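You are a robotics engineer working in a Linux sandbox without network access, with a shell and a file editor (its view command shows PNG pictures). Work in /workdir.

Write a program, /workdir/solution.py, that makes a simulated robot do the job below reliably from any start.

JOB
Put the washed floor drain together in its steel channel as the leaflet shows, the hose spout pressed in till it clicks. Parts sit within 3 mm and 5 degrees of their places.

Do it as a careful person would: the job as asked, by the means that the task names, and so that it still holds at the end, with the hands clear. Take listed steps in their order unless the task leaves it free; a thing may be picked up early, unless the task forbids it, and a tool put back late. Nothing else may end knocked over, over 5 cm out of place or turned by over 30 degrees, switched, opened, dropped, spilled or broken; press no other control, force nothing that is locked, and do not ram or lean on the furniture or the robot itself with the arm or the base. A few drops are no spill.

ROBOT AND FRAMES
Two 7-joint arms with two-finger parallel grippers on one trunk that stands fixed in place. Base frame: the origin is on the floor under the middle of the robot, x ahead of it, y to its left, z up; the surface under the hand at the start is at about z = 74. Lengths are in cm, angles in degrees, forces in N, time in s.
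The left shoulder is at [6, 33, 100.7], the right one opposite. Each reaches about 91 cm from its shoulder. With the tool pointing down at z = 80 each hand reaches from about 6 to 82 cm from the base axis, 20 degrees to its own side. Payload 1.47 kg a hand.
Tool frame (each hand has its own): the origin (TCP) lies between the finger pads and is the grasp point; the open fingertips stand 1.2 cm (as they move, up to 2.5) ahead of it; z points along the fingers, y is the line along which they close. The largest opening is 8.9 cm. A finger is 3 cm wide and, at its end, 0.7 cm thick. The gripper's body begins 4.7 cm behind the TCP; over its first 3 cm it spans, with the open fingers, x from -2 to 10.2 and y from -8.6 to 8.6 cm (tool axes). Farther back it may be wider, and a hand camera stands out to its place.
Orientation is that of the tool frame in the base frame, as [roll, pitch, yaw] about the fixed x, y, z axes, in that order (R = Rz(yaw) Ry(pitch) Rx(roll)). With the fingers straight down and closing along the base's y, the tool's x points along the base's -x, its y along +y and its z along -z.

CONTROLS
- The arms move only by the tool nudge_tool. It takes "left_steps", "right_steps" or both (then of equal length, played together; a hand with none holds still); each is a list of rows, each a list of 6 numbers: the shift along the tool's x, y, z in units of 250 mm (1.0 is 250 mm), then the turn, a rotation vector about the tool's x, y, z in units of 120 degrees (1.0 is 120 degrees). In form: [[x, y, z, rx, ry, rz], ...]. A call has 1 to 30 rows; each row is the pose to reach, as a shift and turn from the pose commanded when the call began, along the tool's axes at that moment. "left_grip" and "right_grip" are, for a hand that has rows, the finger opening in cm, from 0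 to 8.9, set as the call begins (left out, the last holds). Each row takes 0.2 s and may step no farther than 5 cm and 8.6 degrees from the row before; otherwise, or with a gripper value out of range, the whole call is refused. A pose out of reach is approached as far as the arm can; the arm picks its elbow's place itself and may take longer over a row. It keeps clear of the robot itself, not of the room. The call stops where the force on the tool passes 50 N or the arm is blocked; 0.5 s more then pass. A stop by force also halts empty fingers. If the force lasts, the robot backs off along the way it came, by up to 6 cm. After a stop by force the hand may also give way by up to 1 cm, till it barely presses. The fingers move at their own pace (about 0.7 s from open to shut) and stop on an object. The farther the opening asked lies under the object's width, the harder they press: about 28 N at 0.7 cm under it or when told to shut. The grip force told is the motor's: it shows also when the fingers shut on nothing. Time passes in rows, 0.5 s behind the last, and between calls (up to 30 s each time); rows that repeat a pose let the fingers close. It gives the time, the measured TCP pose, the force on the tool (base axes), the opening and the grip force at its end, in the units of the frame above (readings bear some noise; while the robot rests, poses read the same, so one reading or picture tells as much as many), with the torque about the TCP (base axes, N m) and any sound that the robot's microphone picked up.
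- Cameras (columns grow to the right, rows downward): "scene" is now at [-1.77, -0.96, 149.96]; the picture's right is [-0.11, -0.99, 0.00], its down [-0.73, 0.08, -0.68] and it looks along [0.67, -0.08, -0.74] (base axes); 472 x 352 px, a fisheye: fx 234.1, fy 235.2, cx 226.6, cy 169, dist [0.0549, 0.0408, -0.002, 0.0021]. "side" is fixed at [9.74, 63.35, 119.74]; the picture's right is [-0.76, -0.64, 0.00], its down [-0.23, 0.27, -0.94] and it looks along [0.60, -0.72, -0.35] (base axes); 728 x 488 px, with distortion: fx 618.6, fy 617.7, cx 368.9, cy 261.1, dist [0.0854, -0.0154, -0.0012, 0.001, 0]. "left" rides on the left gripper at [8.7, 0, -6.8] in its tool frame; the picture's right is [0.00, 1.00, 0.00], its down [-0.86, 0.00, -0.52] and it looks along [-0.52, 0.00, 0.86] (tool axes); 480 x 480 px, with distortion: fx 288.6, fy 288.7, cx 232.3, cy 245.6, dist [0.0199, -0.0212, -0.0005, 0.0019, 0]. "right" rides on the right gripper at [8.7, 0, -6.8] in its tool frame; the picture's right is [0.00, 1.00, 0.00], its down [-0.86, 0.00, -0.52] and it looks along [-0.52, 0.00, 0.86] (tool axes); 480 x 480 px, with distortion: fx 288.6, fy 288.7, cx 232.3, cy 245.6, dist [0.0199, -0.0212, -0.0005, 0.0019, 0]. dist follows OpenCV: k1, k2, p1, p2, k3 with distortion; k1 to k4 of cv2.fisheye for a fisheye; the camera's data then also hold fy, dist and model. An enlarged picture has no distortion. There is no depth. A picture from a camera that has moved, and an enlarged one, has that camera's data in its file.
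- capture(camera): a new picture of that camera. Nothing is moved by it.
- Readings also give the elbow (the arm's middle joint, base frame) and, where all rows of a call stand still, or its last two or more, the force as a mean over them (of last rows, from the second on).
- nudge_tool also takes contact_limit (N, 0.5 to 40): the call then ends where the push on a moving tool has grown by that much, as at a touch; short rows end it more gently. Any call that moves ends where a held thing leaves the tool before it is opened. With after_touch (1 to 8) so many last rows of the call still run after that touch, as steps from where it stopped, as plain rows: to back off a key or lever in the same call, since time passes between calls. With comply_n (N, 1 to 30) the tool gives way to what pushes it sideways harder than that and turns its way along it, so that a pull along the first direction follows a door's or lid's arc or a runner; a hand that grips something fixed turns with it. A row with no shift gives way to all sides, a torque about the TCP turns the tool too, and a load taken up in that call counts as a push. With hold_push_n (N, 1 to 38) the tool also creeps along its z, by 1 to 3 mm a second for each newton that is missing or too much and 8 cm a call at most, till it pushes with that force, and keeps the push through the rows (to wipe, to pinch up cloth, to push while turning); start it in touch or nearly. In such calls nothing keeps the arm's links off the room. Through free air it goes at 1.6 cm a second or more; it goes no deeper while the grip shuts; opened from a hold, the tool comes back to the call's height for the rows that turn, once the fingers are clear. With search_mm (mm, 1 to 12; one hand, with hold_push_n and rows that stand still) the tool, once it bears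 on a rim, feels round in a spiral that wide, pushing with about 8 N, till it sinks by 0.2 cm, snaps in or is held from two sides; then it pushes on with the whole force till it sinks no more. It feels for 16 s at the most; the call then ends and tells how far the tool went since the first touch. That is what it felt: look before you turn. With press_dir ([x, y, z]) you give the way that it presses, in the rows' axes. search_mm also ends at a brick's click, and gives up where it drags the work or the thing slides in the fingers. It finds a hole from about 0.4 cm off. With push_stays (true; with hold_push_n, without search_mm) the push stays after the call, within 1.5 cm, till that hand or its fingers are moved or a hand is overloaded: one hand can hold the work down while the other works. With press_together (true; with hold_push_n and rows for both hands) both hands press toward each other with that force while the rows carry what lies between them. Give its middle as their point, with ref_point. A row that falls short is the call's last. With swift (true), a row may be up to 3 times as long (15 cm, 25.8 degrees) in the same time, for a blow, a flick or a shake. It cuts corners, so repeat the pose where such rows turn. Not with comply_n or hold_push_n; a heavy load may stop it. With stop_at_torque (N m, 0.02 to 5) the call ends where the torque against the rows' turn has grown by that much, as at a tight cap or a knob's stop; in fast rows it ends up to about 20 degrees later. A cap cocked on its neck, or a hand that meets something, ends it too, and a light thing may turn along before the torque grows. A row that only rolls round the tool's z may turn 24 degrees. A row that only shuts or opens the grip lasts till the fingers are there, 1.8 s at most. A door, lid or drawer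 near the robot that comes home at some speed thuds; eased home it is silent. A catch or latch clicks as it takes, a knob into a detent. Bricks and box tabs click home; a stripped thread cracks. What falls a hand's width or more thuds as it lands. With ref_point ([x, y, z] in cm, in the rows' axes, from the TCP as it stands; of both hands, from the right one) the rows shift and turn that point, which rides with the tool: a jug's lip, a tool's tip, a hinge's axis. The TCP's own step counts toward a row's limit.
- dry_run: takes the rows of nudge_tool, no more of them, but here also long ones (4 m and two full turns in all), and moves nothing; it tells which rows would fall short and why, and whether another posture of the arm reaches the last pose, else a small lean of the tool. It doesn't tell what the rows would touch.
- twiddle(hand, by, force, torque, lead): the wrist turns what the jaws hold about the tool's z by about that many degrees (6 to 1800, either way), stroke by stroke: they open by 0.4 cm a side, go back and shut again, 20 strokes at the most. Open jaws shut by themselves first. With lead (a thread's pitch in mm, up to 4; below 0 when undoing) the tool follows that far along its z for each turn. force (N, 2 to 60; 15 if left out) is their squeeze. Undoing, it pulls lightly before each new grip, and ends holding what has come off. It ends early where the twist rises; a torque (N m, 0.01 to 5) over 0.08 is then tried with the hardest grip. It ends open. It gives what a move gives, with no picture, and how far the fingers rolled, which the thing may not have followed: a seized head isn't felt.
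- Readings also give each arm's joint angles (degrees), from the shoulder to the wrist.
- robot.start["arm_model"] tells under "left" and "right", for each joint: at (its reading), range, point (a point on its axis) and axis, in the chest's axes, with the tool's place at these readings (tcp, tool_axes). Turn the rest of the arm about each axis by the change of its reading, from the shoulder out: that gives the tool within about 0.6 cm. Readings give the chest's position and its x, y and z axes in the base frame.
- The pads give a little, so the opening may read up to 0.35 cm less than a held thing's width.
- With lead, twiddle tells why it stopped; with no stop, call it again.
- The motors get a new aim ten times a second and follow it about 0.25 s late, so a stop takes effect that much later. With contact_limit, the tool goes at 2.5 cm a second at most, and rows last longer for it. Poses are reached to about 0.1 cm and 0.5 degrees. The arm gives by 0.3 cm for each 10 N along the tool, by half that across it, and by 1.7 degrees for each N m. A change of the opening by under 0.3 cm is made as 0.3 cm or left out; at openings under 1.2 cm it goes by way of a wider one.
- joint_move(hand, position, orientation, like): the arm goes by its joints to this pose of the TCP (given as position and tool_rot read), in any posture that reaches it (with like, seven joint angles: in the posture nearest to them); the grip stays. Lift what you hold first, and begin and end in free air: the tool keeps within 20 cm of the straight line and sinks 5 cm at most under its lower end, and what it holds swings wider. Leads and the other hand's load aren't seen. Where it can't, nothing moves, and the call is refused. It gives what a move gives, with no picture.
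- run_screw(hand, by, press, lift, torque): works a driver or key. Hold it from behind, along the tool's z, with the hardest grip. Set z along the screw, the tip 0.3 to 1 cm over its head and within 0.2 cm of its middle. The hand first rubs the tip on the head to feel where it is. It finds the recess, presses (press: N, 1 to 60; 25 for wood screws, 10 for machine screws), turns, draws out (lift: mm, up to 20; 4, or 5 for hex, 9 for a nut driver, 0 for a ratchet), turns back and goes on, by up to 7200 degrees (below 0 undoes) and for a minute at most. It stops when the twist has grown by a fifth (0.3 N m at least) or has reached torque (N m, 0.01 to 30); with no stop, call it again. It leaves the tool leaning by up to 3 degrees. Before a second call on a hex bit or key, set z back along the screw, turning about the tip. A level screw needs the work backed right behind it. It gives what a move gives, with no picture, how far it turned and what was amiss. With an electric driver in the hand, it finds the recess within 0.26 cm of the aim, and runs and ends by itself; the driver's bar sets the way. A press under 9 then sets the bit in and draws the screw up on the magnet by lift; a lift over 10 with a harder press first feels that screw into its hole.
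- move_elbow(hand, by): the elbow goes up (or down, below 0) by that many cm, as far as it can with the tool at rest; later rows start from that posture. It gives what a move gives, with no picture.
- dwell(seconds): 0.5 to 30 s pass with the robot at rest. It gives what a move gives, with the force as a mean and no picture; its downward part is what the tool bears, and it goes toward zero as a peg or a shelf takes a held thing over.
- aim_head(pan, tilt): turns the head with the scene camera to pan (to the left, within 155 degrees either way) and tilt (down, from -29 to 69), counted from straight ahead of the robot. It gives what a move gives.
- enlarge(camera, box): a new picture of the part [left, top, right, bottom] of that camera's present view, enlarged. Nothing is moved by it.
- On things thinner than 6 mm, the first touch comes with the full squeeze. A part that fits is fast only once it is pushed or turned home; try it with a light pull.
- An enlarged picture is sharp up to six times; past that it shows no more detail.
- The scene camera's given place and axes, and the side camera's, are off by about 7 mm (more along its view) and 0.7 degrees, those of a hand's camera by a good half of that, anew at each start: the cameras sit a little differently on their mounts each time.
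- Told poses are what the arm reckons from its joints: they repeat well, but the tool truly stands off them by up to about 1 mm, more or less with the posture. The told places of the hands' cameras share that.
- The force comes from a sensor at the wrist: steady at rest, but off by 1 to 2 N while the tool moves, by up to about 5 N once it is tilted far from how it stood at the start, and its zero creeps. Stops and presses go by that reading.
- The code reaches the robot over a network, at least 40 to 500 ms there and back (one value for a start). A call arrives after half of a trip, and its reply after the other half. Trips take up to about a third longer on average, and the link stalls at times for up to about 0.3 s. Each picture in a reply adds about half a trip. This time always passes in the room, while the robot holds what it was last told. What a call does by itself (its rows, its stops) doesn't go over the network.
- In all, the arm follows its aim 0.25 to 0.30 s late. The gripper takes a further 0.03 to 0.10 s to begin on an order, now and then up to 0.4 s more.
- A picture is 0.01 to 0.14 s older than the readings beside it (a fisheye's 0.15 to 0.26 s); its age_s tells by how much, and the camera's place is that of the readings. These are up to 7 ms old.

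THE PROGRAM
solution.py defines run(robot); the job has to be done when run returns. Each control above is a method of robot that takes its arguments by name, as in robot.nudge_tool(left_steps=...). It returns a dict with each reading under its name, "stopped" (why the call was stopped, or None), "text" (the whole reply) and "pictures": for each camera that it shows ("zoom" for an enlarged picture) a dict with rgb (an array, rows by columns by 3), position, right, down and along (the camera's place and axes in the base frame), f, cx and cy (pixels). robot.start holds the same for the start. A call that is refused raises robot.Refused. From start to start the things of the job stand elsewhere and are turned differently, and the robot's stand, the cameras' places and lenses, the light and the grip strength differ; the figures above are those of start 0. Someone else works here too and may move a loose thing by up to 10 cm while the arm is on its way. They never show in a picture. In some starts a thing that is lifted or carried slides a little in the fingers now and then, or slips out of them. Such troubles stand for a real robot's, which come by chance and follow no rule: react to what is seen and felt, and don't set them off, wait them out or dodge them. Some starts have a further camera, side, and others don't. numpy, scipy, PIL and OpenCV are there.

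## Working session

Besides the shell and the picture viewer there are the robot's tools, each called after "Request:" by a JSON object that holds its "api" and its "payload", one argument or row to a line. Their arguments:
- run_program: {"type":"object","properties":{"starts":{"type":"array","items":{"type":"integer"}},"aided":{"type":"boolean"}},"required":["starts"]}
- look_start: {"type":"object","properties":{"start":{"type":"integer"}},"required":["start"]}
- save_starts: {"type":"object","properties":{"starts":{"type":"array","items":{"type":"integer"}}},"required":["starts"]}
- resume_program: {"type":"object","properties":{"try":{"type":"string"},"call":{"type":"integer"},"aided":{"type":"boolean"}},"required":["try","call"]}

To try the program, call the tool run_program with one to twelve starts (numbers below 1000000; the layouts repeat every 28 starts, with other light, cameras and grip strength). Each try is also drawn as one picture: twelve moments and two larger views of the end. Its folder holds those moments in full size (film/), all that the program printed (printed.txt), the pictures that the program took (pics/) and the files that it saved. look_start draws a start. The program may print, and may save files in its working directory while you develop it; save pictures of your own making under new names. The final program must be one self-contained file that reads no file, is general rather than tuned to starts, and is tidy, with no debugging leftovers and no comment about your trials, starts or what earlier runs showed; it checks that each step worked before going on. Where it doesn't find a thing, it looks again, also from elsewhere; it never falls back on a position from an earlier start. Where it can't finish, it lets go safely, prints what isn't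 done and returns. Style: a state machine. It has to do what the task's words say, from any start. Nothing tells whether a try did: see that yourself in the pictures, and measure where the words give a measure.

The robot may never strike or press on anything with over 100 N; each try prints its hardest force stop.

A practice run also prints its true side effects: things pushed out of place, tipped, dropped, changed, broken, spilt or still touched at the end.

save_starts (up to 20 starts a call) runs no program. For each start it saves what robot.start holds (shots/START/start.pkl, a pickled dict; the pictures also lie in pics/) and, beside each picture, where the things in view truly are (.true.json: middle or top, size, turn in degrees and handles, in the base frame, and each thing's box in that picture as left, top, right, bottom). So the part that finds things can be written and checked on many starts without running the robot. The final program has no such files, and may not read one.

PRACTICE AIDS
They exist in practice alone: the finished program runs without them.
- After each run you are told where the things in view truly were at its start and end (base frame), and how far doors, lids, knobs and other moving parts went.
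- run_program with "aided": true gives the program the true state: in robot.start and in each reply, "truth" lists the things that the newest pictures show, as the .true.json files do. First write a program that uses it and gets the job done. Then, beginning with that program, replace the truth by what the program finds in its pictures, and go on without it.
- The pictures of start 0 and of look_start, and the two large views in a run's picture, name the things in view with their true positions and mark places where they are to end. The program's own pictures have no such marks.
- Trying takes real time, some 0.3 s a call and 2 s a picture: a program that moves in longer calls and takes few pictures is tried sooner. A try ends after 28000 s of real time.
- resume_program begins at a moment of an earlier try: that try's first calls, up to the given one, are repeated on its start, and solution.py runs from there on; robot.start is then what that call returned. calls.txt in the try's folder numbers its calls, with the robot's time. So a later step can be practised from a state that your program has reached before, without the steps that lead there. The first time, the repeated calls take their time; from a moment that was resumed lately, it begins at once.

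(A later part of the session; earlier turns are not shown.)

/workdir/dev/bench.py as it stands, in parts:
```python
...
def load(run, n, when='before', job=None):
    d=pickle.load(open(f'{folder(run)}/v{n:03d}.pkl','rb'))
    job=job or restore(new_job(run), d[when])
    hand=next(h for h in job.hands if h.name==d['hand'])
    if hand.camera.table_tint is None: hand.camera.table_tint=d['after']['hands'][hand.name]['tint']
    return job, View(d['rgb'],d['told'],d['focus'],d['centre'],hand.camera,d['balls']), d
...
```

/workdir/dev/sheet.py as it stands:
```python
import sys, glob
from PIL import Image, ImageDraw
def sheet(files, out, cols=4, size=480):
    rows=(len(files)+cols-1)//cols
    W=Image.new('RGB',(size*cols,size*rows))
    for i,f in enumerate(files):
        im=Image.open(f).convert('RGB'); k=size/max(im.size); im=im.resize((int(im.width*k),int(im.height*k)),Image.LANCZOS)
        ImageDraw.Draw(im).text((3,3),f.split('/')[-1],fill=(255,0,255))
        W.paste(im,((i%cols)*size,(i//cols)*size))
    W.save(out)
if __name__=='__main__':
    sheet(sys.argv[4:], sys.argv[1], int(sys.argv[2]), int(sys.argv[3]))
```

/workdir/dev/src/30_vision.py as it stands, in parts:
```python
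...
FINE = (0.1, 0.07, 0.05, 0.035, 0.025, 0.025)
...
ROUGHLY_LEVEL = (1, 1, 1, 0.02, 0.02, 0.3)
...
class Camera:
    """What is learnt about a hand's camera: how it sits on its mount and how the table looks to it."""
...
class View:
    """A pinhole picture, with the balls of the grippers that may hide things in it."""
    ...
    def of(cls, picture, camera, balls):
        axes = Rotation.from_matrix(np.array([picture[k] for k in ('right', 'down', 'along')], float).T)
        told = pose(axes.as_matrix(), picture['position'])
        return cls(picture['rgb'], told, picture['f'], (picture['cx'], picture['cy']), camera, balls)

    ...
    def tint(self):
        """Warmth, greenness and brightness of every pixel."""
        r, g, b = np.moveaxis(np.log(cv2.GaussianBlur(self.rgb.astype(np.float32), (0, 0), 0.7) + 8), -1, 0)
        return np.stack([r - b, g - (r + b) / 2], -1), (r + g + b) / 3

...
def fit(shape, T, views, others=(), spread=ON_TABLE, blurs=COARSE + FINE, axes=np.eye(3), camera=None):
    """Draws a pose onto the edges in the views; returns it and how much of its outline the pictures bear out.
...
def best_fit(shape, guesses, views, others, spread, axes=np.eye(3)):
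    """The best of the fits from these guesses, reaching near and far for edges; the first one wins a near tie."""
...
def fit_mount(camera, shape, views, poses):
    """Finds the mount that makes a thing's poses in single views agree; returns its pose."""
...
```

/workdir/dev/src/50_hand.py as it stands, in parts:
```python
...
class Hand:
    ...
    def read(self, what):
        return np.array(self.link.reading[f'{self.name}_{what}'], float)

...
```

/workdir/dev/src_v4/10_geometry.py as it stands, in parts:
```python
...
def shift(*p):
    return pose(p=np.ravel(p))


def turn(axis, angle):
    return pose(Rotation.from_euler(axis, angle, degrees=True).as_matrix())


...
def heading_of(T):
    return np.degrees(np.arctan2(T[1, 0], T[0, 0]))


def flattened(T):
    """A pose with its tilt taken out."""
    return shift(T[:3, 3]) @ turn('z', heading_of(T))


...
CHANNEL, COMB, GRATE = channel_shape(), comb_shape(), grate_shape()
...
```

```bash
cd /workdir && cat dev/src/10_geometry.py; ls runs/050_start27 | head -30; cat runs/050_start27/printed.txt | head -60
```

```text
"""Puts the floor drain together: seal, odour trap, dip tube, hair basket, two combs, grate, spout.

Every thing is known by its shape. The hand cameras find it, a planner chooses hand and grip, and a
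state machine takes each part through find, pick, (hand over,) seat, check and press.
Lengths are in cm, angles in degrees, forces in N; a pose is a 4 x 4 matrix.
"""
import re
from dataclasses import dataclass, field, replace
from enum import Enum, auto
from functools import cached_property, lru_cache, partial
from itertools import product

import cv2
import numpy as np
from numpy.linalg import inv, norm
from scipy.optimize import least_squares
from scipy.spatial import cKDTree
from scipy.spatial.distance import cdist
from scipy.spatial.transform import Rotation

# ---------------------------------------------------------------- geometry

UP = np.array([0.0, 0.0, 1.0])
SIDES = (-1, 1)


def pose(R=np.eye(3), p=(0, 0, 0)):
    T = np.eye(4)
    T[:3, :3], T[:3, 3] = R, p
    return T


def shift(*p):
    return pose(p=np.ravel(p))


def turn(axis, angle):
    return pose(Rotation.from_euler(axis, angle, degrees=True).as_matrix())


def twist(v):
    """The pose that shifts by v[:3] and turns by the rotation vector v[3:] (radians)."""
    return pose(Rotation.from_rotvec(v[3:]).as_matrix(), v[:3])


def put(T, points):
    """Points in the frame that T is given in; T may be a stack of poses."""
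    points = np.asarray(points, float)
    origin = T[..., :3, 3] if points.ndim == 1 else T[..., None, :3, 3]
    return points @ np.swapaxes(T[..., :3, :3], -1, -2) + origin


def unit(v):
    return v / np.maximum(norm(v, axis=-1, keepdims=True), 1e-9)


def angle_between(a, b):
    return np.degrees(np.arccos(np.clip((unit(a) * unit(b)).sum(-1), -1, 1)))


def rotation_vector(A, B):
    """The turn from pose A to pose B, in degrees about A's axes."""
    return Rotation.from_matrix(A[:3, :3].T @ B[:3, :3]).as_rotvec(degrees=True)


def apart(A, B):
    """The distance and the angle between two poses."""
    return np.array([norm(A[:3, 3] - B[:3, 3]), norm(rotation_vector(A, B))])


def heading_of(T):
    return np.degrees(np.arctan2(T[1, 0], T[0, 0]))


def flattened(T):
    """A pose with its tilt taken out."""
    return shift(T[:3, 3]) @ turn('z', heading_of(T))


def line(A, B, step, angle):
    """Poses on the straight way from A to B, at most step and angle apart; A is left out."""
    move, spin = B[:3, 3] - A[:3, 3], np.radians(rotation_vector(A, B))
    count = int((apart(A, B) / (step, angle)).max()) + 1
    return [shift(move * t) @ A @ twist(np.r_[0, 0, 0, spin * t]) for t in np.arange(1, count + 1) / count]


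@lru_cache(None)
def aim(heading, lean=0):
    """A tool that points down with its camera toward heading, the fingers leaning that way too."""
    return turn('z', heading) @ turn('y', -lean) @ turn('x', 180)


def steps(a, b, spacing):
    return np.linspace(a, b, int(np.ceil(np.max(np.abs(np.subtract(b, a))) / spacing)) + 1)


# ---------------------------------------------------------------- shapes

def block(x, y, z0, z1, at=(0, 0), bore=0):
    return at[0] - x, at[1] - y, z0, at[0] + x, at[1] + y, z1, bore


def rectangle(x, y, z, at=(0, 0)):
    corners = [(at[0] + a * x, at[1] + b * y, z) for a, b in ((-1, -1), (1, -1), (1, 1), (-1, 1))]
    return list(zip(corners, corners[1:] + corners[:1]))


def uprights(x, y, z0, z1, at=(0, 0)):
    return [(a, (*a[:2], z1)) for a, _ in rectangle(x, y, z0, at)]


class Shape:
    """A body made of a (radius, height) profile turned about z and of blocks.

    lines are its straight edges; echoes are the shifts along x at which these nearly match themselves.
    """

    def __init__(self, profile=(), blocks=(), lines=(), spacing=0.25, echoes=()):
        self.echoes = echoes
        profile = np.array(profile, float).reshape(-1, 2)
        self.segments = np.c_[profile[:-1], profile[1:]]
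        self.blocks = np.array(blocks, float).reshape(-1, 7)
        self.cloud = np.vstack(list(self._surface(spacing)))
        self.tree = cKDTree(self.cloud)
        self.middle, self.half = (self.cloud.min(0) + self.cloud.max(0)) / 2, np.ptp(self.cloud, axis=0) / 2
        self.radius = norm(self.cloud - self.middle, axis=1).max()
        self.sparse = self.cloud[np.unique(np.round(self.cloud / 0.8), axis=0, return_index=True)[1]]
        a = np.radians(np.arange(0, 360, 7.5))
        edges = [(np.c_[r * np.cos(a), r * np.sin(a), z + 0 * a], np.c_[-np.sin(a), np.cos(a), 0 * a])
                 for r, z in np.unique(profile, axis=0) if r > 0]
        edges += [self._line(*ends, 1.75 * spacing) for ends in np.array(lines, float)]
        self.edges = [np.vstack(column) for column in zip(*edges)]

    def _surface(self, spacing):
        for r0, z0, r1, z1 in self.segments:
            for r, z in steps((r0, z0), (r1, z1), spacing):
                a = np.linspace(0, 2 * np.pi, int(2 * np.pi * r / spacing) + 1, endpoint=False)
                yield np.c_[r * np.cos(a), r * np.sin(a), z + 0 * a]
        for b in self.blocks:
            grid = np.stack(np.meshgrid(*[steps(b[i], b[i + 3], spacing) for i in range(3)]), -1).reshape(-1, 3)
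            yield grid[((grid == b[:3]) | (grid == b[3:6])).any(1) & (norm(grid[:, :2], axis=1) >= b[6])]

    @staticmethod
    def _line(a, b, spacing):
        n = max(2, int(norm(b - a) / spacing))
        return a + (np.arange(n)[:, None] + 0.5) / n * (b - a), np.tile(unit(b - a), (n, 1))

    def outline(self, eye):
        """The edge points that show from eye, with their tangents."""
        edges = [self.edges]
        for r0, z0, r1, z1 in self.segments:
            if z1 - z0 > 0.35:
                grazing = (r0 + (r1 - r0) / (z1 - z0) * (eye[2] - z0)) / max(norm(eye[:2]), 1e-6)
                for side in SIDES if abs(grazing) < 1 else ():
                    a = np.arctan2(eye[1], eye[0]) + side * np.arccos(grazing)
                    ends = np.array([(r * np.cos(a), r * np.sin(a), z) for r, z in ((r0, z0), (r1, z1))])
                    edges.append(self._line(*ends, 0.25))
        points, tangents = (np.vstack(column) for column in zip(*edges))
        shown = self.cast(eye, unit(points - eye)) > norm(points - eye, axis=1) - 0.08
        return points[shown], tangents[shown]

    def room(self, centres, radii, limit):
        """How far each ball stays from the surface, told up to limit."""
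        room = np.full(radii.shape, float(limit))
        near = (np.abs(centres - self.middle) - self.half).max(-1) < radii + limit
        for group in (near & (radii < 1.05), near & (radii >= 1.05)):
            if group.any():
                distance = self.tree.query(centres[group], distance_upper_bound=radii[group].max() + limit, eps=0.03)[0]
                room[group] = np.minimum(distance - radii[group], limit)
        return room

    def cast(self, eye, rays):
        """How far each ray from eye goes till it meets the body."""
        (x, y, z), (u, v, w) = eye, rays.T[..., None]
        r0, z0, r1, z1 = self.segments.T
        flat = np.abs(z1 - z0) < 1e-3
        with np.errstate(all='ignore'):
            t = (z0[flat] - z) / w
            r = np.hypot(x + t * u, y + t * v)
            hits = [np.where((r - r0[flat]) * (r - r1[flat]) <= 0, t, -1)]
            slope = ((r1 - r0) / (z1 - z0))[~flat]
            r = r0[~flat] + slope * (z - z0[~flat])
            a, b, c = u * u + v * v - (slope * w) ** 2, x * u + y * v - r * slope * w, x * x + y * y - r * r
            for side in SIDES:
                t = (side * np.sqrt(b * b - a * c) - b) / a
                hits.append(np.where((z + t * w - z0[~flat]) * (z + t * w - z1[~flat]) <= 0, t, -1))
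            near, far = -np.inf, np.inf
            for i, d in enumerate((u, v, w)):
                t0, t1 = (self.blocks[:, i] - eye[i]) / d, (self.blocks[:, i + 3] - eye[i]) / d
                near, far = np.maximum(near, np.minimum(t0, t1)), np.minimum(far, np.maximum(t0, t1))
            hits.append(np.where((near < far) & (np.hypot(x + near * u, y + near * v) >= self.blocks[:, 6]), near, -1))
        hits = np.hstack(hits)
        return np.where(hits > 0, hits, np.inf).min(1)


def channel_shape():
    lines = (rectangle(15, 6, 10.65) + rectangle(15, 6, 7.05) + uprights(15, 6, 7.05, 10.65)
             + rectangle(14.85, 5.85, 10.65) + rectangle(14.6, 5.6, 10.35) + rectangle(13.75, 5.6, 7.45))
    blocks = [block(15, 6, 7.05, 7.45, bore=4.8)]
    for s in SIDES:
        blocks += [block(15, 0.075, 7.05, 10.65, (0, s * 5.925)), block(15, 0.2, 7.05, 10.35, (0, s * 5.8)),
                   block(0.075, 6, 7.05, 10.65, (s * 14.925, 0)), block(0.2, 6, 7.05, 10.35, (s * 14.8, 0)),
                   block(0.625, 6, 7.05, 9.95, (s * 14.375, 0))]
        lines += [((s * x, -5.6, 9.95), (s * x, 5.6, 9.95)) for x in (13.75, 14.6)]
    for s, t in product(SIDES, SIDES):
        blocks += [block(0.4, 0.4, 0, 7.05, (s * 12.5, t * 4.7)), block(1.15, 1.15, 0, 0.8, (s * 12.5, t * 4.7))]
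        for side in SIDES:
            inner, outer = s * 8.8 + side * 0.745, s * 8.8 + side * 1.03
            lines += [((inner, t * 5.1, 7.45), (inner, t * 5.1, 9.35)), ((outer, t * 5.1, 7.45), (outer, t * 5.1, 9.6))]
    sump = [(2.85, 4.85), (2.85, 0.75), (2.45, 0.75), (2.45, 5.1), (2.6, 5.25), (4.8, 5.25), (4.8, 7.45)]
    return Shape([(5.2, 7.05), (5.2, 4.85)] + sump, blocks, lines)


def comb_shape():
    blocks = [block(0.7, 5.55, 0, 0.28), block(0.7, 1, 0, 2.25)]
    lines = (rectangle(0.7, 5.55, 0) + uprights(0.7, 5.55, 0, 2.05)
             + rectangle(0.7, 1, 2.25) + uprights(0.7, 1, 0.28, 2.25))
    for s in SIDES:
        blocks.append(block(0.7, 0.175, 0, 2.05, (0, s * 5.375)))
        lines += rectangle(0.7, 0.175, 2.05, (0, s * 5.375))
        for x in (-0.7, 0.7):
            lines += [((x, s, 0.28), (x, s * 5.2, 0.28)), ((x, s * 5.2, 0.28), (x, s * 5.2, 2.05))]
        blocks += [block(0.13, 0.13, 0, 1.95, (0, s * (1.5 + 0.64 * i))) for i in range(6)]
    return Shape((), blocks, lines)


def grate_shape():
    lines = rectangle(14.52, 5.52, 0.3) + rectangle(14.52, 5.52, 0)
    for s, t, i, edge in product(SIDES, SIDES, range(10), (-0.21, 0.21)):
        x = s * (3.2 + 1.05 * i) + edge
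        lines.append(((x, t * 1.7, 0.3), (x, t * 3.2, 0.3)))
    collar = [(2, 0.3), (2, 1.9), (1.9, 2), (1.65, 2), (1.5, 1.85), (1.5, 0)]
    return Shape(collar, [block(14.52, 5.52, 0, 0.3, bore=1.5)], lines, echoes=(-2.1, -1.05, 1.05, 2.1))


CHANNEL, COMB, GRATE = channel_shape(), comb_shape(), grate_shape()
SEAL = Shape([(2.1, 0), (2.3, 0), (2.4, 0.1), (2.4, 1.6), (2.9, 1.6), (2.9, 2.3), (2.8, 2.4), (2.3, 2.4), (2.1, 2.2),
              (2.1, 0)])
TRAP = Shape([(0, 0), (1.9, 0), (2.05, 0.15), (2.05, 4.4), (2.7, 4.4), (2.7, 5.16), (2.6, 5.26), (1.96, 5.26),
              (1.76, 5.06), (1.76, 0.3), (0, 0.3)])
TUBE = Shape([(0.9, 0), (1.2, 0), (1.2, 2.3), (1.7, 3.2), (1.7, 4), (2.6, 4), (2.6, 4.7), (2.5, 4.8), (1.7, 4.8),
              (1.5, 4.6), (1.5, 3.2), (0.9, 2.3), (0.9, 0)])
BASKET = Shape([(0, 0), (1.45, 0), (1.45, 0.75), (2.7, 0.75), (2.7, 1.8), (2.46, 1.8), (2.46, 0.93), (1.2, 0.93),
                (1.2, 0.2), (0.38, 0.2), (0.38, 1.72), (0.7, 1.72), (0.7, 2.6), (0.6, 2.7), (0, 2.7)])
SPOUT = Shape([(0.9, 0), (1.3, 0), (1.45, 0.15), (1.45, 1.2), (2.1, 1.2), (2.1, 1.9), (1.9, 2.1), (1.55, 2.1),
               (1.45, 3.3), (1.3, 4.5), (1.15, 5.7), (0.9, 5.7), (0.9, 0)])
LEAFLET = Shape((), [block(14.85, 21, -0.3, 0)], rectangle(14.85, 21, 0), spacing=0.6)
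calls.txt
film
film.png
pics
printed.txt
solution.py
The seal sits within 0.7 mm and 0.9 degrees of its place.
The odour trap sits within 0.9 mm and 1.1 degrees of its place.
SEAT: the dip tube has slipped out of the fingers
The dip tube sits within 0.9 mm and 0.1 degrees of its place.
The hair basket sits within 1.3 mm and 0.8 degrees of its place.
The hair comb sits within 0.8 mm and 0.7 degrees of its place.
The hair comb sits within 0.5 mm and 0.2 degrees of its place.
The grate sits within 0.3 mm and 0.4 degrees of its place.
SEAT: the hose spout has slipped out of the fingers
Not done: hose spout
```

```bash
cd /workdir && sed -n 1,225p dev/src/50_hand.py; sed -n '570,640p' runs/050_start27/calls.txt | cut -c1-200; cat runs/050_start27/pics/596_zoom.json
```

```text
# ---------------------------------------------------------------- the robot

class Trouble(Exception):
    """A step did not work out."""


class Lost(Trouble):
    """The part is not where it should be."""


class Link:
    """The robot's controls, with its latest readings and a count of the clicks it has heard."""

    def __init__(self, robot):
        self.robot, self.reading, self.clicks = robot, dict(robot.start), 0

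    def call(self, control, **arguments):
        try:
            reply = getattr(self.robot, control)(**arguments)
        except self.robot.Refused as refusal:
            raise Trouble(f'{control} was refused: {refusal}') from refusal
        self.reading.update(reply)
        self.clicks += bool(re.search('heard:.*(snap|click)', reply['text']))
        return reply


class Hand:
    """One arm with its gripper and camera, and the part that it holds."""

    def __init__(self, link, name):
        self.link, self.name, self.arm, self.camera = link, name, Arm(link.reading, name), Camera()
        self.bias = np.zeros(3)     # added to its readings, so that both hands agree on where the channel is
        self.lens = View.of(link.reading['pictures'][name], Camera(), None)
        self.lens_pose = inv(self.pose) @ self.lens.told
        self.home = shift(30, 50 * self.arm.side, 108) @ aim(0, 15)
        self.other = self.load = self.grip = None
        self.asked = WIDEST

    def read(self, what):
        return np.array(self.link.reading[f'{self.name}_{what}'], float)

    @property
    def pose(self):
        return shift(self.read('position') + self.bias) @ turn('xyz', self.read('tool_rot'))

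    @property
    def posture(self):
        return self.read('joint angles')

    @property
    def width(self):
        return float(self.read('width'))

    @property
    def parked(self):
        return apart(self.pose, self.home)[0] < 3

    @property
    def balls(self):
        return np.vstack([placed(sweep(self.width), self.pose), self.arm.limbs(self.posture[None])[0]])

    @property
    def load_balls(self):
        """What it holds, as balls in the tool's frame."""
        points = put(inv(self.grip.pose), self.load.shape.sparse) if self.load else np.zeros((0, 3))
        return dots(points, 0.3)

    @property
    def bulk(self):
        return np.vstack([self.balls, placed(self.load_balls, self.pose)])

    def look(self, point=None, radius=None):
        """A picture of the surroundings of a point, or of all that the camera sees."""
        size = self.lens.size.min()
        corner, side = np.zeros(2), size
        if point is not None:
            local = put(inv(self.pose @ self.lens_pose @ self.camera.mount), point)
            depth = max(local[2], 1)
            side = np.clip(2 * radius * self.lens.focus * norm(local) / depth ** 2, size / 5, size)
            corner = np.clip(local[:2] / depth * self.lens.focus + self.lens.centre - side / 2, 0, size - side)
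        reply = self.link.call('enlarge', camera=self.name, box=[int(v) for v in (*corner, *(corner + side))])
        view = View.of(reply['pictures']['zoom'], self.camera, np.vstack([self.balls, self.other.balls]))
        view.told = shift(self.bias) @ view.told
        self.mind_loads()
        return view

    def mind_loads(self):
        """Keeps track of what the hands hold, and notices when it is gone."""
        for hand in (self.other, self):
            part = hand.load
            if part:
                part.pose = hand.pose @ inv(hand.grip.pose)
                if hand.width < hand.asked + 0.2:
                    hand.load = None
                    raise Lost(f'the {part.kind.name} has slipped out of the fingers')

    def play(self, poses, opening=None, **options):
        """Runs through these poses; tells whether it got to the end."""
        if opening is not None:
            options[f'{self.name}_grip'] = self.asked = float(np.clip(opening, 0, WIDEST))
        for chunk in np.array_split(poses, (len(poses) + 29) // 30):
            start = self.pose
            rows = [np.r_[put(inv(start), T[:3, 3]) / 25, rotation_vector(start, T) / 120].tolist() for T in chunk]
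            reply = self.link.call('nudge_tool', **{f'{self.name}_steps': rows}, **options)
            options.pop(f'{self.name}_grip', None)
            self.mind_loads()
            if reply['stopped'] or (apart(self.pose, chunk[-1]) > (1, 4)).any():
                return False
        return True

    def set_fingers(self, opening):
        self.play([self.pose] * 4, opening)

    def take(self, part, grip):
        self.set_fingers(grip.width - 1)
        if not -0.55 < self.width - grip.width < 0.35:
            raise Trouble(f'the fingers closed to {self.width:.1f} cm on the {part.kind.name}')
        self.load, self.grip = part, replace(grip, pose=inv(part.pose) @ self.pose)

    def release(self, opening):
        self.load = None
        self.set_fingers(opening)

    def back_off(self, scene):
        """Gets clear of whatever it was near to, and unwinds an arm that has twisted out of its usual posture."""
        if not self.load and self.read('grip_force') > 2.5:
            self.set_fingers(self.width + LOOSENING)
        if gap(self.bulk, self.other.bulk) < 4 and not self.load:
            self.move(self.pose @ shift(0, 0, -STANDOFF))
        self.lift(scene)
        q, cost = self.arm.solve(shift(0, 0, 9) @ self.pose[None])
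        if np.isfinite(cost[0]) and np.abs(q[0] - self.posture).max() > 70 and gap(self.bulk, self.other.bulk) > 15:
            self.rise(9)
            self.swing(self.pose)

    def move(self, goal):
        """Goes straight to goal through free air; coming off a push, that takes a second go."""
        for _ in range(2):
            if self.play(line(self.pose, goal, 2, 4) + [goal]):
                return
            if self.link.reading['stopped']:
                break
        raise Trouble(f'the {self.name} hand was held up')

    def feel(self, goal, force, step):
        """Goes straight toward goal until the force has grown by so much; tells whether it got there."""
        return self.play(line(self.pose, goal, step, 2), contact_limit=force)

    def push(self, goal, force):
        """Bears toward goal with up to this force; an aim that is left beyond the tool is then taken back to it."""
        self.feel(goal, force, max(0.18, apart(self.pose, goal)[0] / 29))
        if not self.link.reading['stopped']:
            self.play(line(self.pose, shift(self.pose[:3, 3] - goal[:3, 3]) @ self.pose, 3, 2))

    def trim(self, goal):
        """Takes out what is left between the tool and goal."""
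        if (apart(self.pose, goal) > (0.07, 0.4)).any():
            self.move(goal)

    def rise(self, height):
        if height > 0.1:
            self.move(shift(0, 0, height) @ self.pose)

    def lift(self, scene):
        """Rises to the travelling height."""
        self.rise(scene.aloft().table + 1 - (self.bulk[:, 2] - self.bulk[:, 3]).min())

    def swing(self, goal):
        """Goes to goal by its joints, into the posture that the planner reckons with; this takes much free air."""
        angles = Rotation.from_matrix(goal[:3, :3]).as_euler('xyz', degrees=True)
        self.link.call('joint_move', hand=self.name, position=(goal[:3, 3] - self.bias).tolist(),
                       orientation=angles.tolist(), like=self.arm.solve(goal[None])[0][0].tolist())
        self.link.call('dwell', seconds=0.5)
        self.mind_loads()
        if (apart(self.pose, goal) > (1, 4)).any():
            raise Trouble(f'the {self.name} hand did not arrive')

    def raise_elbow(self):
        """Brings the elbow back up if it has drifted aside."""
        q, cost = self.arm.solve(self.pose[None])
        if np.isinf(cost[0]) or norm(self.arm.forward(q)[1][0, 3] - self.read('elbow')) > 5:
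            self.link.call('move_elbow', hand=self.name, by=15)
            self.mind_loads()

    def way_to(self, goal, scene, opening=None):
        width = max(self.width, opening or 0)
        return plan_way(self.arm, self.posture, goal, width, self.load_balls, scene, self.other.bulk)

    def travel(self, goal, scene, opening=None):
        """Goes to goal around everything in the scene; where it falls short, it plans anew."""
        self.lift(scene)
        for _ in range(3):
            way = self.way_to(goal, scene.aloft(), opening)
            if way is None:
                raise Trouble(f'there is no free way for the {self.name} hand')
            rows, stride = [self.pose], (2.2, 4.5) if self.load else (3.2, 6.5)
            for T, following in zip(way, [*way[1:], goal]):
                if (apart(rows[-1], following) > stride).any():
                    rows.append(T)
            for leg in np.array_split(rows[1:] + [goal, goal], len(rows) // 13 + 1):
                arrived, opening = self.play(leg, opening), None
                if 'force' in (self.link.reading['stopped'] or ''):
                    raise Trouble(f'the {self.name} hand met something')
                self.raise_elbow()
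                if not arrived:
                    break
            else:
                return
        raise Trouble(f'the {self.name} hand did not arrive')

    def park(self, scene):
        if not self.parked:
            self.travel(self.home, scene)

    def look_at(self, points, scene, earlier=(), margin=2, leans=()):
        """Goes to where these points show well, at one of these leans if it can, and takes a picture of them."""
        middle = points.mean(0)
        for choice in filter(len, (leans, range(-30, 61, 15))):
            for goal in plan_looks(self, points, scene, earlier, choice):
                if self.way_to(goal, scene) is not None:
                    self.travel(goal, scene)
                    return self.look(middle, norm(points - middle, axis=1).max() + margin)
        raise Trouble(f'the {self.name} hand finds no place to look from')
570 1277.7 s enlarge
571 1281.9 s nudge_tool
572 1284.4 s nudge_tool
573 1284.6 s enlarge
574 1289.0 s nudge_tool
575 1290.0 s move_elbow
576 1292.9 s nudge_tool
577 1294.2 s move_elbow
578 1294.3 s enlarge
579 1297.3 s nudge_tool
580 1299.8 s nudge_tool
581 1301.4 s move_elbow
582 1304.1 s nudge_tool
583 1305.3 s move_elbow
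584 1307.8 s nudge_tool
585 1309.1 s move_elbow
586 1309.3 s enlarge
587 1321.4 s nudge_tool
588 1321.5 s enlarge
589 1324.4 s nudge_tool
590 1326.9 s nudge_tool
591 1328.3 s move_elbow
592 1331.1 s nudge_tool
593 1333.6 s nudge_tool
594 1333.7 s enlarge
595 1342.1 s nudge_tool
596 1344.2 s nudge_tool
597 1344.4 s enlarge
598 1350.9 s nudge_tool
599 1354.2 s nudge_tool
600 1354.3 s enlarge
601 1360.0 s nudge_tool
602 1360.2 s enlarge
603 1365.2 s nudge_tool
604 1368.3 s nudge_tool
605 1369.3 s move_elbow
606 1372.4 s nudge_tool
607 1373.6 s move_elbow
608 1373.8 s enlarge
609 1380.1 s nudge_tool
610 1382.2 s nudge_tool
611 1382.4 s enlarge
612 1391.2 s nudge_tool
613 1391.4 s enlarge
614 1395.7 s nudge_tool
615 1395.8 s enlarge
616 1398.2 s nudge_tool
617 1400.5 s nudge_tool
618 1401.9 s move_elbow
619 1404.0 s nudge_tool
620 1405.5 s move_elbow
621 1407.6 s nudge_tool
622 1408.7 s move_elbow
623 1408.8 s enlarge
624 1417.8 s nudge_tool
625 1418.0 s enlarge
626 1421.0 s nudge_tool
627 1422.4 s move_elbow
628 1425.5 s nudge_tool
629 1425.7 s enlarge
630 1433.3 s nudge_tool
631 1434.3 s move_elbow
632 1437.7 s nudge_tool
633 1438.9 s move_elbow
634 1439.0 s enlarge
635 1444.8 s nudge_tool
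636 1447.6 s nudge_tool
637 1450.3 s nudge_tool
638 1451.5 s move_elbow
639 1454.3 s nudge_tool
640 1455.5 s move_elbow
{"position": [62.46, 6.92, 106.69], "right": [-0.0011, -1.0, 0.0033], "down": [-0.8549, 0.0028, 0.5188], "along": [-0.5188, -0.0022, -0.8549], "f": 758.3, "cx": 237.1, "cy": 234.8, "age_s": 0.081}
```

```bash
cd /workdir && sed -n 1,261p dev/src/40_planning.py
```

```text
# ---------------------------------------------------------------- arm and planning

HEADROOM = 11       # the arms travel this high over the table: clear of the channel, wherever it may have been moved
STANDOFF = 7        # how far a hand stays back before and after a handover
OVERRUN = 0.35      # by how much a part may come down deeper than it is meant to
LOOSENING = 0.8     # how far the fingers open to let go in a narrow place
DETOURS = ((4, 0), (3, 4), (9, 5), (15, 3), (15, 12), (2, 12))      # up, and back toward the shoulder


class Arm:
    """The kinematics of one arm. Its postures keep the elbow up and the third joint at zero."""

    def __init__(self, start, name):
        model = start['arm_model'][name]
        self.chest = pose(np.array(start['chest axes']).T, start['chest position'])
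        self.at, self.points, self.axes = np.array(model['at']), np.array(model['point']), unit(np.array(model['axis']))
        self.tool = pose(Rotation.from_matrix(np.array(model['tool_axes']).T).as_matrix(), model['tcp'])
        self.mirror = np.sign(self.axes[0, 2])
        self.shoulder = put(self.chest, self.points[1])
        self.side = np.sign(self.shoulder[1])
        tool, joints = self.forward(np.zeros((1, 7)))
        self.tool_at_zero = (inv(self.chest) @ tool[0])[:3, :3]
        self.wrist = put(inv(tool[0]), joints[0, 5]) @ self.tool_at_zero.T
        self.upper, self.fore = np.diff(joints[0, [1, 3, 5]], axis=0) @ self.chest[:3, :3] @ (1j, 0, 1)

    def forward(self, q):
        """The tool's poses and the joints' places for a stack of postures."""
        T, joints = np.tile(self.chest, (len(q), 1, 1)), []
        for point, axis, angle in zip(self.points, self.axes, np.radians(q - self.at).T):
            joints.append(put(T, point))
            link = np.tile(np.eye(4), (len(q), 1, 1))
            link[:, :3, :3] = Rotation.from_rotvec(angle[:, None] * axis).as_matrix()
            link[:, :3, 3] = point - link[:, :3, :3] @ point
            T = T @ link
        return T @ self.tool, np.stack(joints, 1)

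    def solve(self, poses):
        """The postures for a stack of tool poses, and how awkward each is (infinite if out of reach)."""
        poses = inv(self.chest) @ poses
        R = poses[:, :3, :3] @ self.tool_at_zero.T
        base = poses[:, :3, 3] + R[:, :, 2] * self.wrist[2] - self.points[1]
        a, b, offset = abs(self.upper), abs(self.fore), 0 * base
        for _ in range(12):
            wrist = base + offset
            pan, reach = np.arctan2(wrist[:, 1], wrist[:, 0]), wrist[:, 2] + 1j * norm(wrist[:, :2], axis=1)
            bend = np.arccos(np.clip((abs(reach) ** 2 - a * a - b * b) / (2 * a * b), -1, 1))
            upper = np.angle(reach / (a + b * np.exp(1j * bend)))
            pitch = upper + bend - np.angle(self.fore)
            fore = Rotation.from_euler('ZY', np.c_[pan, pitch]).as_matrix()
            hand = np.swapaxes(fore, 1, 2) @ R
            before, offset = offset, unit(fore[:, :, 2] - R[:, :, 2] * hand[:, 2, 2:]) * -self.wrist[0]
        lift = upper - np.angle(self.upper)
        q = np.degrees(np.c_[pan, lift, 0 * pan, pitch - lift, np.arctan2(hand[:, 1, 2], hand[:, 0, 2]),
                             np.arccos(np.clip(hand[:, 2, 2], -1, 1)), np.arctan2(hand[:, 2, 1], -hand[:, 2, 0])])
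        q[:, ::2] *= self.mirror
        fine = ((norm(offset - before, axis=1) < 0.05) & (np.abs(q[:, [0, 1, 4, 6]]) < (120, 105, 150, 160)).all(1)
                & (q[:, 3] > 36) & (q[:, 3] < 165) & (q[:, 5] > 12) & (q[:, 5] < 160))
        cost = (2 * ramp(q[:, 3], 65, 36) ** 2 + ramp(q[:, 3], 130, 165) + ramp(q[:, 5], 40, 12) ** 2
                + 0.5 * (q[:, 4] / 100) ** 2 + 0.5 * (q[:, 6] / 140) ** 4)
        return q, np.where(fine, cost, np.inf)

    def limbs(self, q):
        """The balls of forearm and upper arm for a stack of postures."""
        joints = self.forward(q)[1]
        shoulder, elbow, wrist = joints[:, 1], joints[:, 3], joints[:, 5]
        centres = np.hstack([np.linspace(wrist, elbow, 7, axis=1), np.linspace(elbow, shoulder, 4, axis=1)])
        return np.dstack([centres, np.full(centres.shape[:2], 6.0)])

    def body(self, q, width):
        return np.concatenate([placed(sweep(width), self.forward(q)[0]), self.limbs(q)], 1)


@dataclass
class Scene:
    """What stands in the way: the table top and some things; the gripper may come closer to them by slack."""
    table: float
    things: list
    slack: float = 0

    def aloft(self):
        return Scene(self.table + HEADROOM, self.things)

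    def climb(self, shape, T):
        """How far a thing at pose T has to rise to travel."""
        return max(self.table + HEADROOM + 1.8 - put(T, shape.sparse)[:, 2].min(), 3)

    def room(self, balls, limit=1.5):
        room = np.minimum(balls[..., 2] - balls[..., 3] - self.table, limit)
        for thing in self.things:
            room = np.minimum(room, thing.shape.room(put(inv(thing.pose), balls[..., :3]), balls[..., 3], limit))
        return room

    def bears(self, shape, T):
        """Whether a thing could lie at this pose: neither afloat nor sunk into something."""
        skin, core = (dots(put(T, shape.middle + k * (shape.cloud - shape.middle))) for k in (1, 0.5))
        return self.room(skin).min() < 0.5 and self.room(core).min() > 0.16

    def tightness(self, widths, poses):
        """How close the gripper comes to anything at these openings and poses; infinite if it would touch."""
        balls = placed(sweep(*widths), poses)
        room, finger = self.room(balls) + self.slack, balls[..., 3] < 0.5
        fingers, rest = room[finger].min(), room[~finger].min()
        if fingers < 0.08 or rest < 0.4:
            return np.inf
        return ramp(fingers, 0.3, 0.08) * 0.3 + ramp(rest, 1.5, 0.4) ** 2 * 1.5


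def route(climb, aside=(0, 0, 0)):
    """The shifts that lead out from a place: first aside, then up."""
    return np.array([shift(p) for p in (*steps(np.zeros(3), aside, 0.5)[:-1], *steps(aside, aside + climb * UP, 1))])


def beside(points):
    """How far points in the channel's frame stay outside its rim, seen from above."""
    return (np.abs(points[:, :2]) - CHANNEL.half[:2]).max(1).min()


def ways_out(thing, channel):
    """The shortest level shifts after which a thing can be lifted past the channel's rim; more if it lies far under."""
    points = put(inv(channel.pose) @ thing.pose, thing.shape.sparse)
    if points[:, 2].max() > 7 or beside(points) > 2:
        return [np.zeros(3)]
    ways = [np.zeros(3)] * int(beside(points) > 0.4)
    for heading in range(0, 360, 30):
        for way in steps(np.zeros(3), turn('z', heading)[:3, 0] * 14, 0.5)[1:]:
            if CHANNEL.room(points + way, np.zeros(len(points)), 1).min() < 0.15:
                break
            if beside(points + way) > 2 and norm(way) > 2:
                ways.append(channel.pose[:3, :3] @ way)
                break
    return sorted(ways, key=norm)[:3 if beside(points) > -4 else 6]


def best_pose(arm, poses, scene, tightness, routes, extra=0):
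    """The handiest of these tool poses from which the arm can also follow one of the routes: (cost, index, route)."""
    q, cost = arm.solve(poses)
    cost, best, ends = cost + extra, (np.inf, None, None), np.array([shifts[-1] for shifts in routes])
    for i in np.argsort(cost):
        if cost[i] >= best[0]:
            break
        if cost[i] + tightness(poses[[i]]) >= best[0]:
            continue
        for shifts, above, cost_above in zip(routes, *arm.solve(ends @ poses[i])):
            total = cost[i] + cost_above / 3 + 0.3 * norm(shifts[-1, :2, 3])
            if (total < best[0] and np.abs(above - q[i]).max() < 60
                    and scene.room(arm.limbs(np.array([q[i], above]))).min() > 0.5):
                total += tightness(shifts @ poses[i])
                best = (total, i, shifts) if total < best[0] else best
    return best


def plan_pick(arm, thing, grip, scene, routes, tried):
    """How to take a thing out of a scene with this grip, rather not as already tried: (cost, tool pose, route)."""
    def tightness(poses):
        around = scene.tightness((grip.opening, grip.width), poses)
        return around if np.isinf(around) else around + Scene(-np.inf, [thing]).tightness([grip.opening], poses)

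    poses = thing.swivelled(grip.swivel) @ thing.kind.spins @ grip.pose
    poses = poses[(poses[:, 2, 2] < -0.45) & (np.abs(poses[:, 2, 1]) < (0.5 if thing.kind.spin else 0.35))]
    if not len(poses):
        return np.inf, None, None
    extra = 1.5 * (1 + poses[:, 2, 2])
    for T in tried:
        change = (poses - T)[:, :3]
        extra += 2.5 * (norm(change[..., 3], axis=1) < 1.5) * (norm(change[..., :3], axis=(1, 2)) < 0.6)
    cost, i, shifts = best_pose(arm, poses, scene, tightness, routes, extra)
    return cost, None if i is None else poses[i], shifts


def plan_release(arm, grip, places, scene, climb, extra=0):
    """How to bring a held part down to one of these poses and let go: (cost, index)."""
    tightness = partial(scene.tightness, (grip.width, grip.width + LOOSENING))
    return best_pose(arm, places @ grip.pose, scene, tightness, [route(climb)], extra)[:2]


def plan_handover(giver, given, taker, taken, kind, scene):
    """Where in the air the taker can get its grip on a part that the giver holds: (cost, part's pose, taker's grip)."""
    def clearance(grip):
        room = 1
        for back, (still, moving) in product((0, 1, 2, 4), ((given, grip), (grip, given))):
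            room = min(room, gap(placed(sweep(still.width), still.pose),
                                 placed(sweep(moving.width, moving.opening), moving.pose @ shift(0, 0, -back))))
            if room < 0.3:
                break
        return room

    takes = np.array([shift(x, 0, scene.table + z) @ aim(-taker.side * heading, lean) @ turn('z', roll)
                      for (x, z), heading, lean, roll
                      in product(((46, 24), (54, 27)), (45, 70, 95), range(15, 91, 15), range(0, 360, 30))])
    q_take, cost_take = taker.solve(takes)
    cost_take += taker.solve(takes @ shift(0, 0, -STANDOFF))[1]
    best = np.inf, None, None
    for spin in kind.spins:
        grip = replace(taken, pose=spin @ taken.pose)
        room = clearance(grip)
        if room < 0.3:
            continue
        gives = takes @ inv(grip.pose) @ given.pose
        q_give, cost = giver.solve(gives)
        cost += giver.solve(gives @ shift(0, 0, -STANDOFF))[1] + cost_take + 3 * (1 - room)
        for i in np.argsort(cost)[:6]:
            if cost[i] < best[0]:
                a, b = taker.body(q_take[[i]], grip.opening)[0], giver.body(q_give[[i]], given.width)[0]
                limbs = min(gap(taker.limbs(q_take[[i]])[0], b), gap(giver.limbs(q_give[[i]])[0], a))
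                if limbs > 4 and scene.aloft().room(np.vstack([a, b])).min() > 1:
                    best = cost[i], takes[i] @ inv(grip.pose), grip
    return best


def plan_way(arm, start, goal, width, load, scene, other):
    """Tool poses that lead from the posture start to goal, clear of the scene and of the other arm's balls."""
    def free(a, b):
        postures = steps(a, b, 2)
        balls = np.concatenate([arm.body(postures, width), placed(load, arm.forward(postures)[0])], 1)
        return min(scene.room(balls).min(), min(gap(row, other) for row in balls[::2]) - 1)

    def detours(T):
        inward = unit((arm.shoulder - T[:3, 3]) * (1, 1, 0))
        poses = [shift(UP * up + inward * back) @ T for up, back in DETOURS]
        q, cost = arm.solve(np.array(poses + [T @ shift(0, 0, -10)]))
        return [[]] + [[posture] for posture in q[np.isfinite(cost)]]

    end = arm.solve(goal[None])[0][0]
    needed = min(1.2, free(start, start) - 0.25, free(end, end) - 0.25)
    ways = [[start, *a, *b, end] for a, b in product(detours(arm.forward(start[None])[0][0]), detours(goal))]
    clear = lru_cache(None)(lambda a, b: free(np.array(a), np.array(b)) >= needed)
    for way in sorted(ways, key=lambda way: norm(np.diff(way, axis=0), axis=1).sum()):
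        legs = list(zip(way, way[1:]))
        if all(clear(tuple(a), tuple(b)) for a, b in legs):
            return arm.forward(np.vstack([steps(a, b, 0.5) for a, b in legs]))[0]
    return None


def plan_looks(hand, points, scene, earlier, leans, count=3):
    """Tool poses that show these points on a slant and otherwise than the earlier views did, the best first."""
    middle, arm, lens, other, load = points.mean(0), hand.arm, hand.lens_pose, hand.other.bulk, hand.load_balls
    near = max(21, 1.9 * norm(points - middle, axis=1).max())
    choices = list(product(range(0, 360, 15), leans, np.radians((31, 14)), (1, 1.25, 1.6, 2.1)))
    poses = np.array([shift(middle) @ aim(heading, lean) @ shift(-lens[:3, 3])
                      @ shift(near * far * np.sin(a), 0, -near * far * np.cos(a)) for heading, lean, a, far in choices])
    cameras = poses @ lens
    sights = unit(middle - cameras[:, :3, 3])
    q, cost = arm.solve(poses)
    cost += 1.5 * np.array(choices)[:, 3] + np.abs(angle_between(sights, -UP) - 32) / 12
    cost += norm(q - hand.posture, axis=1) / 120
    for view in earlier:
        cost += 3 * ramp(angle_between(sights, middle - view.eye), 45, 10)
        cost += 2 * ramp(angle_between(cameras[:, :3, 0], view.T[:3, 0]), 70, 20)
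    local = put(inv(cameras), points)
    cost += 8 * (np.abs(local[..., :2]).max(-1) > 0.76 * local[..., 2]).mean(1)
    best = []
    for i in np.argsort(cost)[:np.isfinite(cost).sum()]:
        if len(best) == count and cost[i] > best[-1][0]:
            break
        body = np.vstack([arm.body(q[[i]], hand.width)[0], placed(load, poses[i])])
        if scene.aloft().room(body).min() >= 1.5 and gap(body, other) > 4:
            hidden = 1 - in_sight(cameras[i, :3, 3], points, np.vstack([body, other]), scene.things).mean()
            best = sorted(best + [(cost[i] + 10 * hidden, i)])[:count]
    return [poses[i] for _, i in best]
```

```bash
cd /workdir && cat > /tmp/t27.py <<'EOF'
exec(open('/workdir/dev/bench.py').read())
import os
F='/workdir/runs/050_start27/pics/'
def pic(n, cam):
    j=json.load(open(f'{F}{n}_zoom.json')); j['rgb']=cv2.imread(f'{F}{n}_zoom.png')[...,::-1].copy()
    return View.of(j, cam, np.zeros((0,4)))
if __name__=='__main__':
    print(sorted(int(f.split('_')[0]) for f in os.listdir(F) if f.endswith('zoom.png')))
    print([f for f in sorted(os.listdir(F)) if not f.endswith('zoom.png') and not f.endswith('zoom.json')][:20])
EOF
python /tmp/t27.py; grep -n "enlarge" runs/050_start27/calls.txt | wc -l
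```

```text
[7, 13, 23, 29, 32, 37, 42, 46, 52, 56, 60, 66, 70, 74, 83, 86, 91, 94, 97, 102, 107, 113, 117, 119, 122, 124, 128, 132, 133, 135, 143, 146, 150, 152, 161, 164, 168, 176, 179, 182, 192, 195, 201, 205, 208, 212, 215, 217, 221, 224, 225, 228, 233, 236, 239, 243, 247, 249, 251, 253, 259, 263, 266, 270, 273, 276, 279, 282, 285, 293, 296, 300, 306, 309, 312, 314, 316, 321, 327, 328, 331, 332, 340, 343, 344, 346, 351, 354, 357, 360, 367, 371, 378, 381, 383, 385, 387, 393, 396, 397, 399, 403, 406, 409, 415, 419, 421, 423, 425, 430, 434, 435, 437, 443, 446, 450, 452, 455, 457, 459, 461, 466, 470, 471, 473, 477, 479, 483, 486, 489, 491, 494, 497, 501, 504, 506, 508, 513, 516, 519, 529, 531, 535, 537, 540, 543, 546, 549, 552, 554, 559, 565, 566, 568, 569, 578, 581, 585, 587, 590, 593, 596, 598, 603, 606, 610, 613, 618, 620, 623, 625, 628, 634, 642, 644, 650, 653, 656, 659, 665, 668, 670, 672, 680, 682, 686, 692, 699, 703, 706, 708, 711, 714, 719, 722, 726, 730, 734, 736, 739, 741, 744, 752, 755, 761, 765, 771, 773, 776, 778, 781, 784, 792, 794, 798, 801, 804, 806, 809, 811, 814, 819, 822, 826, 828, 832, 836, 839, 842, 844, 847, 856, 859, 865, 868, 872, 875, 878, 880, 884, 892, 894, 899, 901, 906, 911, 914, 916, 921, 923, 927, 930, 932, 936, 940, 942, 945, 950, 958, 960, 966, 969, 972, 976, 979, 981, 985, 994, 996, 1000, 1003, 1007, 1010, 1013, 1015, 1018, 1021, 1026, 1029, 1033, 1038]
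['000_left.json', '000_left.png', '000_right.json', '000_right.png', '000_scene.json', '000_scene.png', '000_side.json', '000_side.png']
281
```

```bash
cd /workdir && python dev/sheet.py /tmp/s27.png 4 400 $(for n in 578 581 585 587 590 593 596 598 620 623 625 628; do echo runs/050_start27/pics/${n}_zoom.png; done)
```

```text
(no output)
```

View /tmp/s27.png

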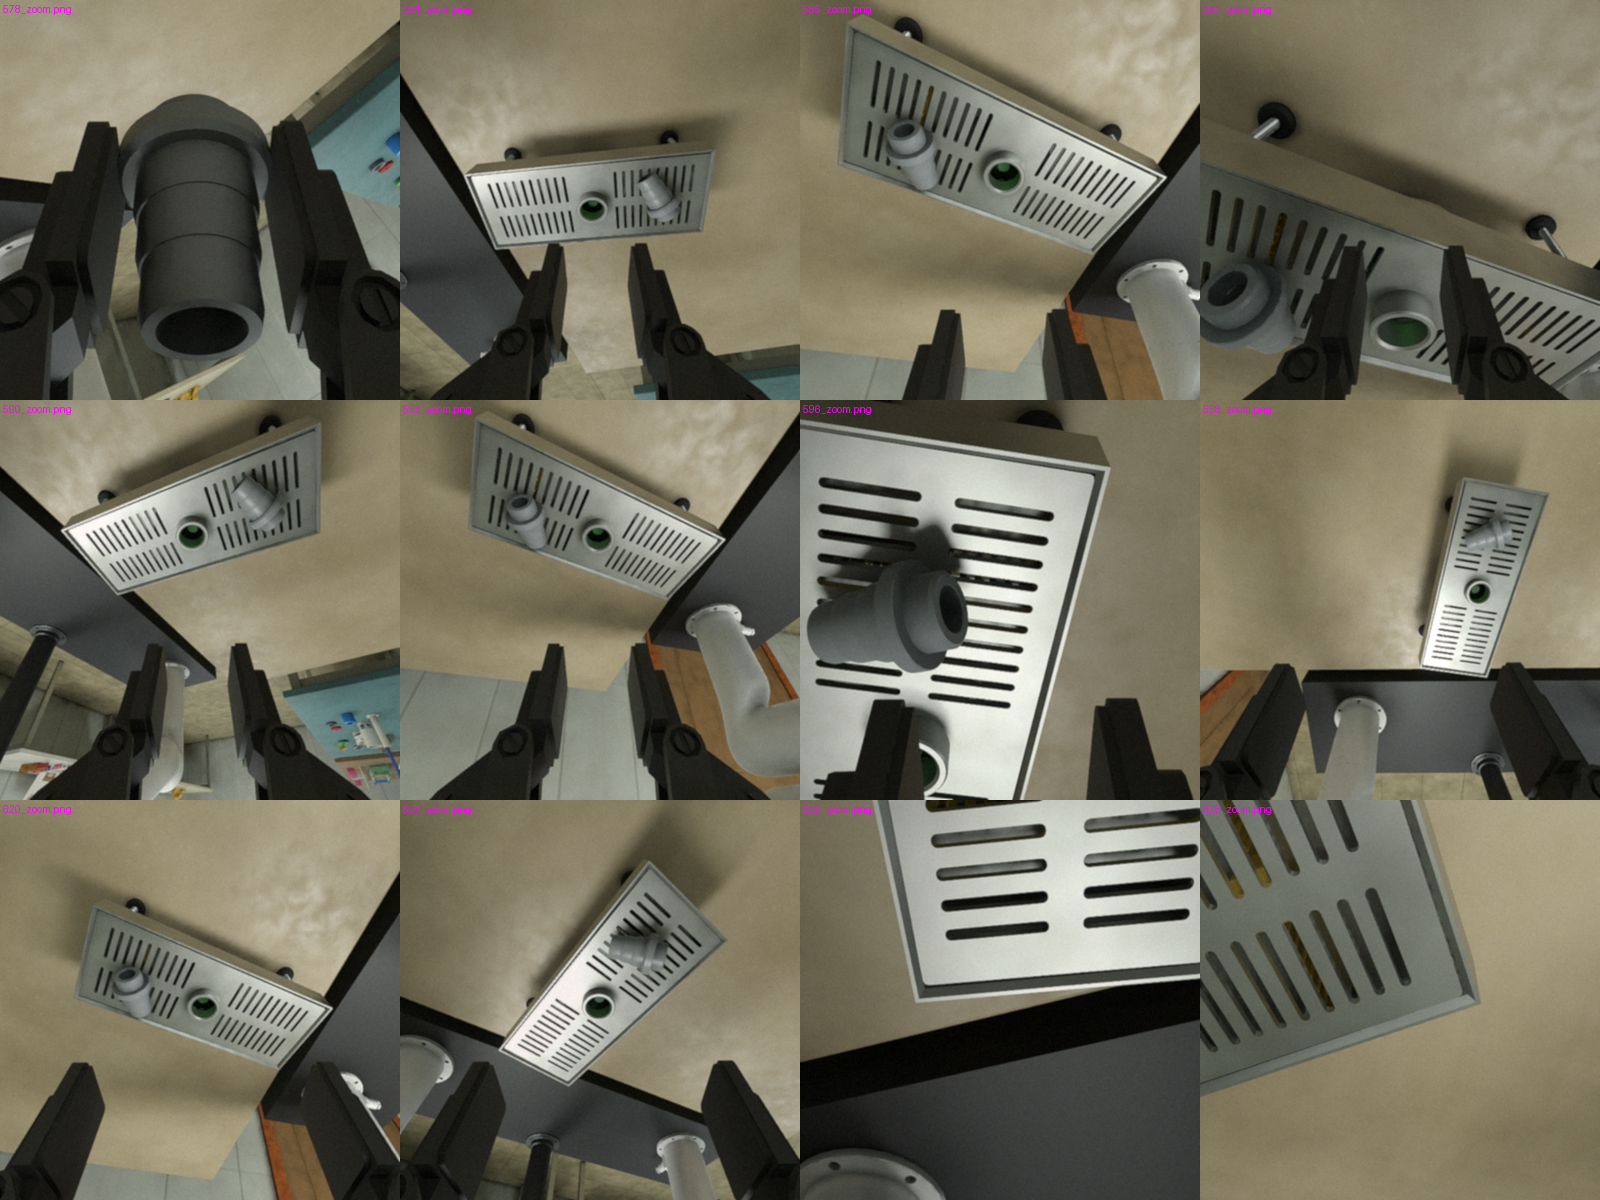

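```bash
cd /workdir && cat > /tmp/t28.py <<'EOF'
exec(open('/tmp/t27.py').read().split("if __name__")[0])
cam=Camera()
v=pic(13,cam); print(v.eye)
v2=pic(23,cam); print(v2.eye)
cam.table_tint=np.median(v.tint()[0][100:300].reshape(-1,2),axis=0); print(cam.table_tint)
views=[pic(n,cam) for n in (581,585,590,593,620,623)]
ch=shift(41.0,11.5,74)@turn('z',-10)
G=ch@shift(0,0,10.07)
poses=[]
for v in views:
    T,s=best_fit(GRATE,[G],[v],[],ROUGHLY_LEVEL); print(T[:3,3],heading_of(T),s); poses.append(T)
T=fit_mount(cam,GRATE,views,poses)
T,s=fit(GRATE,T,views,[],(1,1,1,.005,.005,.3),FINE,camera=cam)
print(T[:3,3],heading_of(T),s,cam.mount)
pickle.dump((cam.mount,cam.table_tint,flattened(T)),open('/tmp/c27.pkl','wb'))
EOF
python /tmp/t28.py
```

```text
Traceback (most recent call last):
  File "/tmp/t28.py", line 3, in <module>
    v=pic(13,cam); print(v.eye)
  File "<string>", line 5, in pic
FileNotFoundError: [Errno 2] No such file or directory: '/workdir/runs/050_start27/pics/13_zoom.json'
```

```bash
cd /workdir && sed -i "s/{F}{n}_zoom/{F}{n:03d}_zoom/g" /tmp/t27.py && python /tmp/t28.py
```

```text
[ 51.92  20.   122.79]
[ 51.88 -20.06 122.82]
[0.3  0.08]
[41.15 11.38 84.43] -9.016572111303063 0.5750787376442039
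[40.86 11.23 84.46] -9.61085473339378 0.5575316875649782
[41.19 11.49 84.49] -9.006441174675603 0.5749227405680892
[40.88 11.23 84.43] -9.740665559172246 0.5740478305797994
[40.74 11.38 84.41] -9.807365304319497 0.5616420089388032
[41.05 11.18 84.4 ] -9.401465477185441 0.6187749784698686
[40.97 11.41 83.89] -10.07067938920265 0.5742349327480388 [[ 1.   -0.01 -0.01  0.03]
 [ 0.01  1.    0.01 -0.47]
 [ 0.01 -0.01  1.    0.43]
 [ 0.    0.    0.    1.  ]]
```

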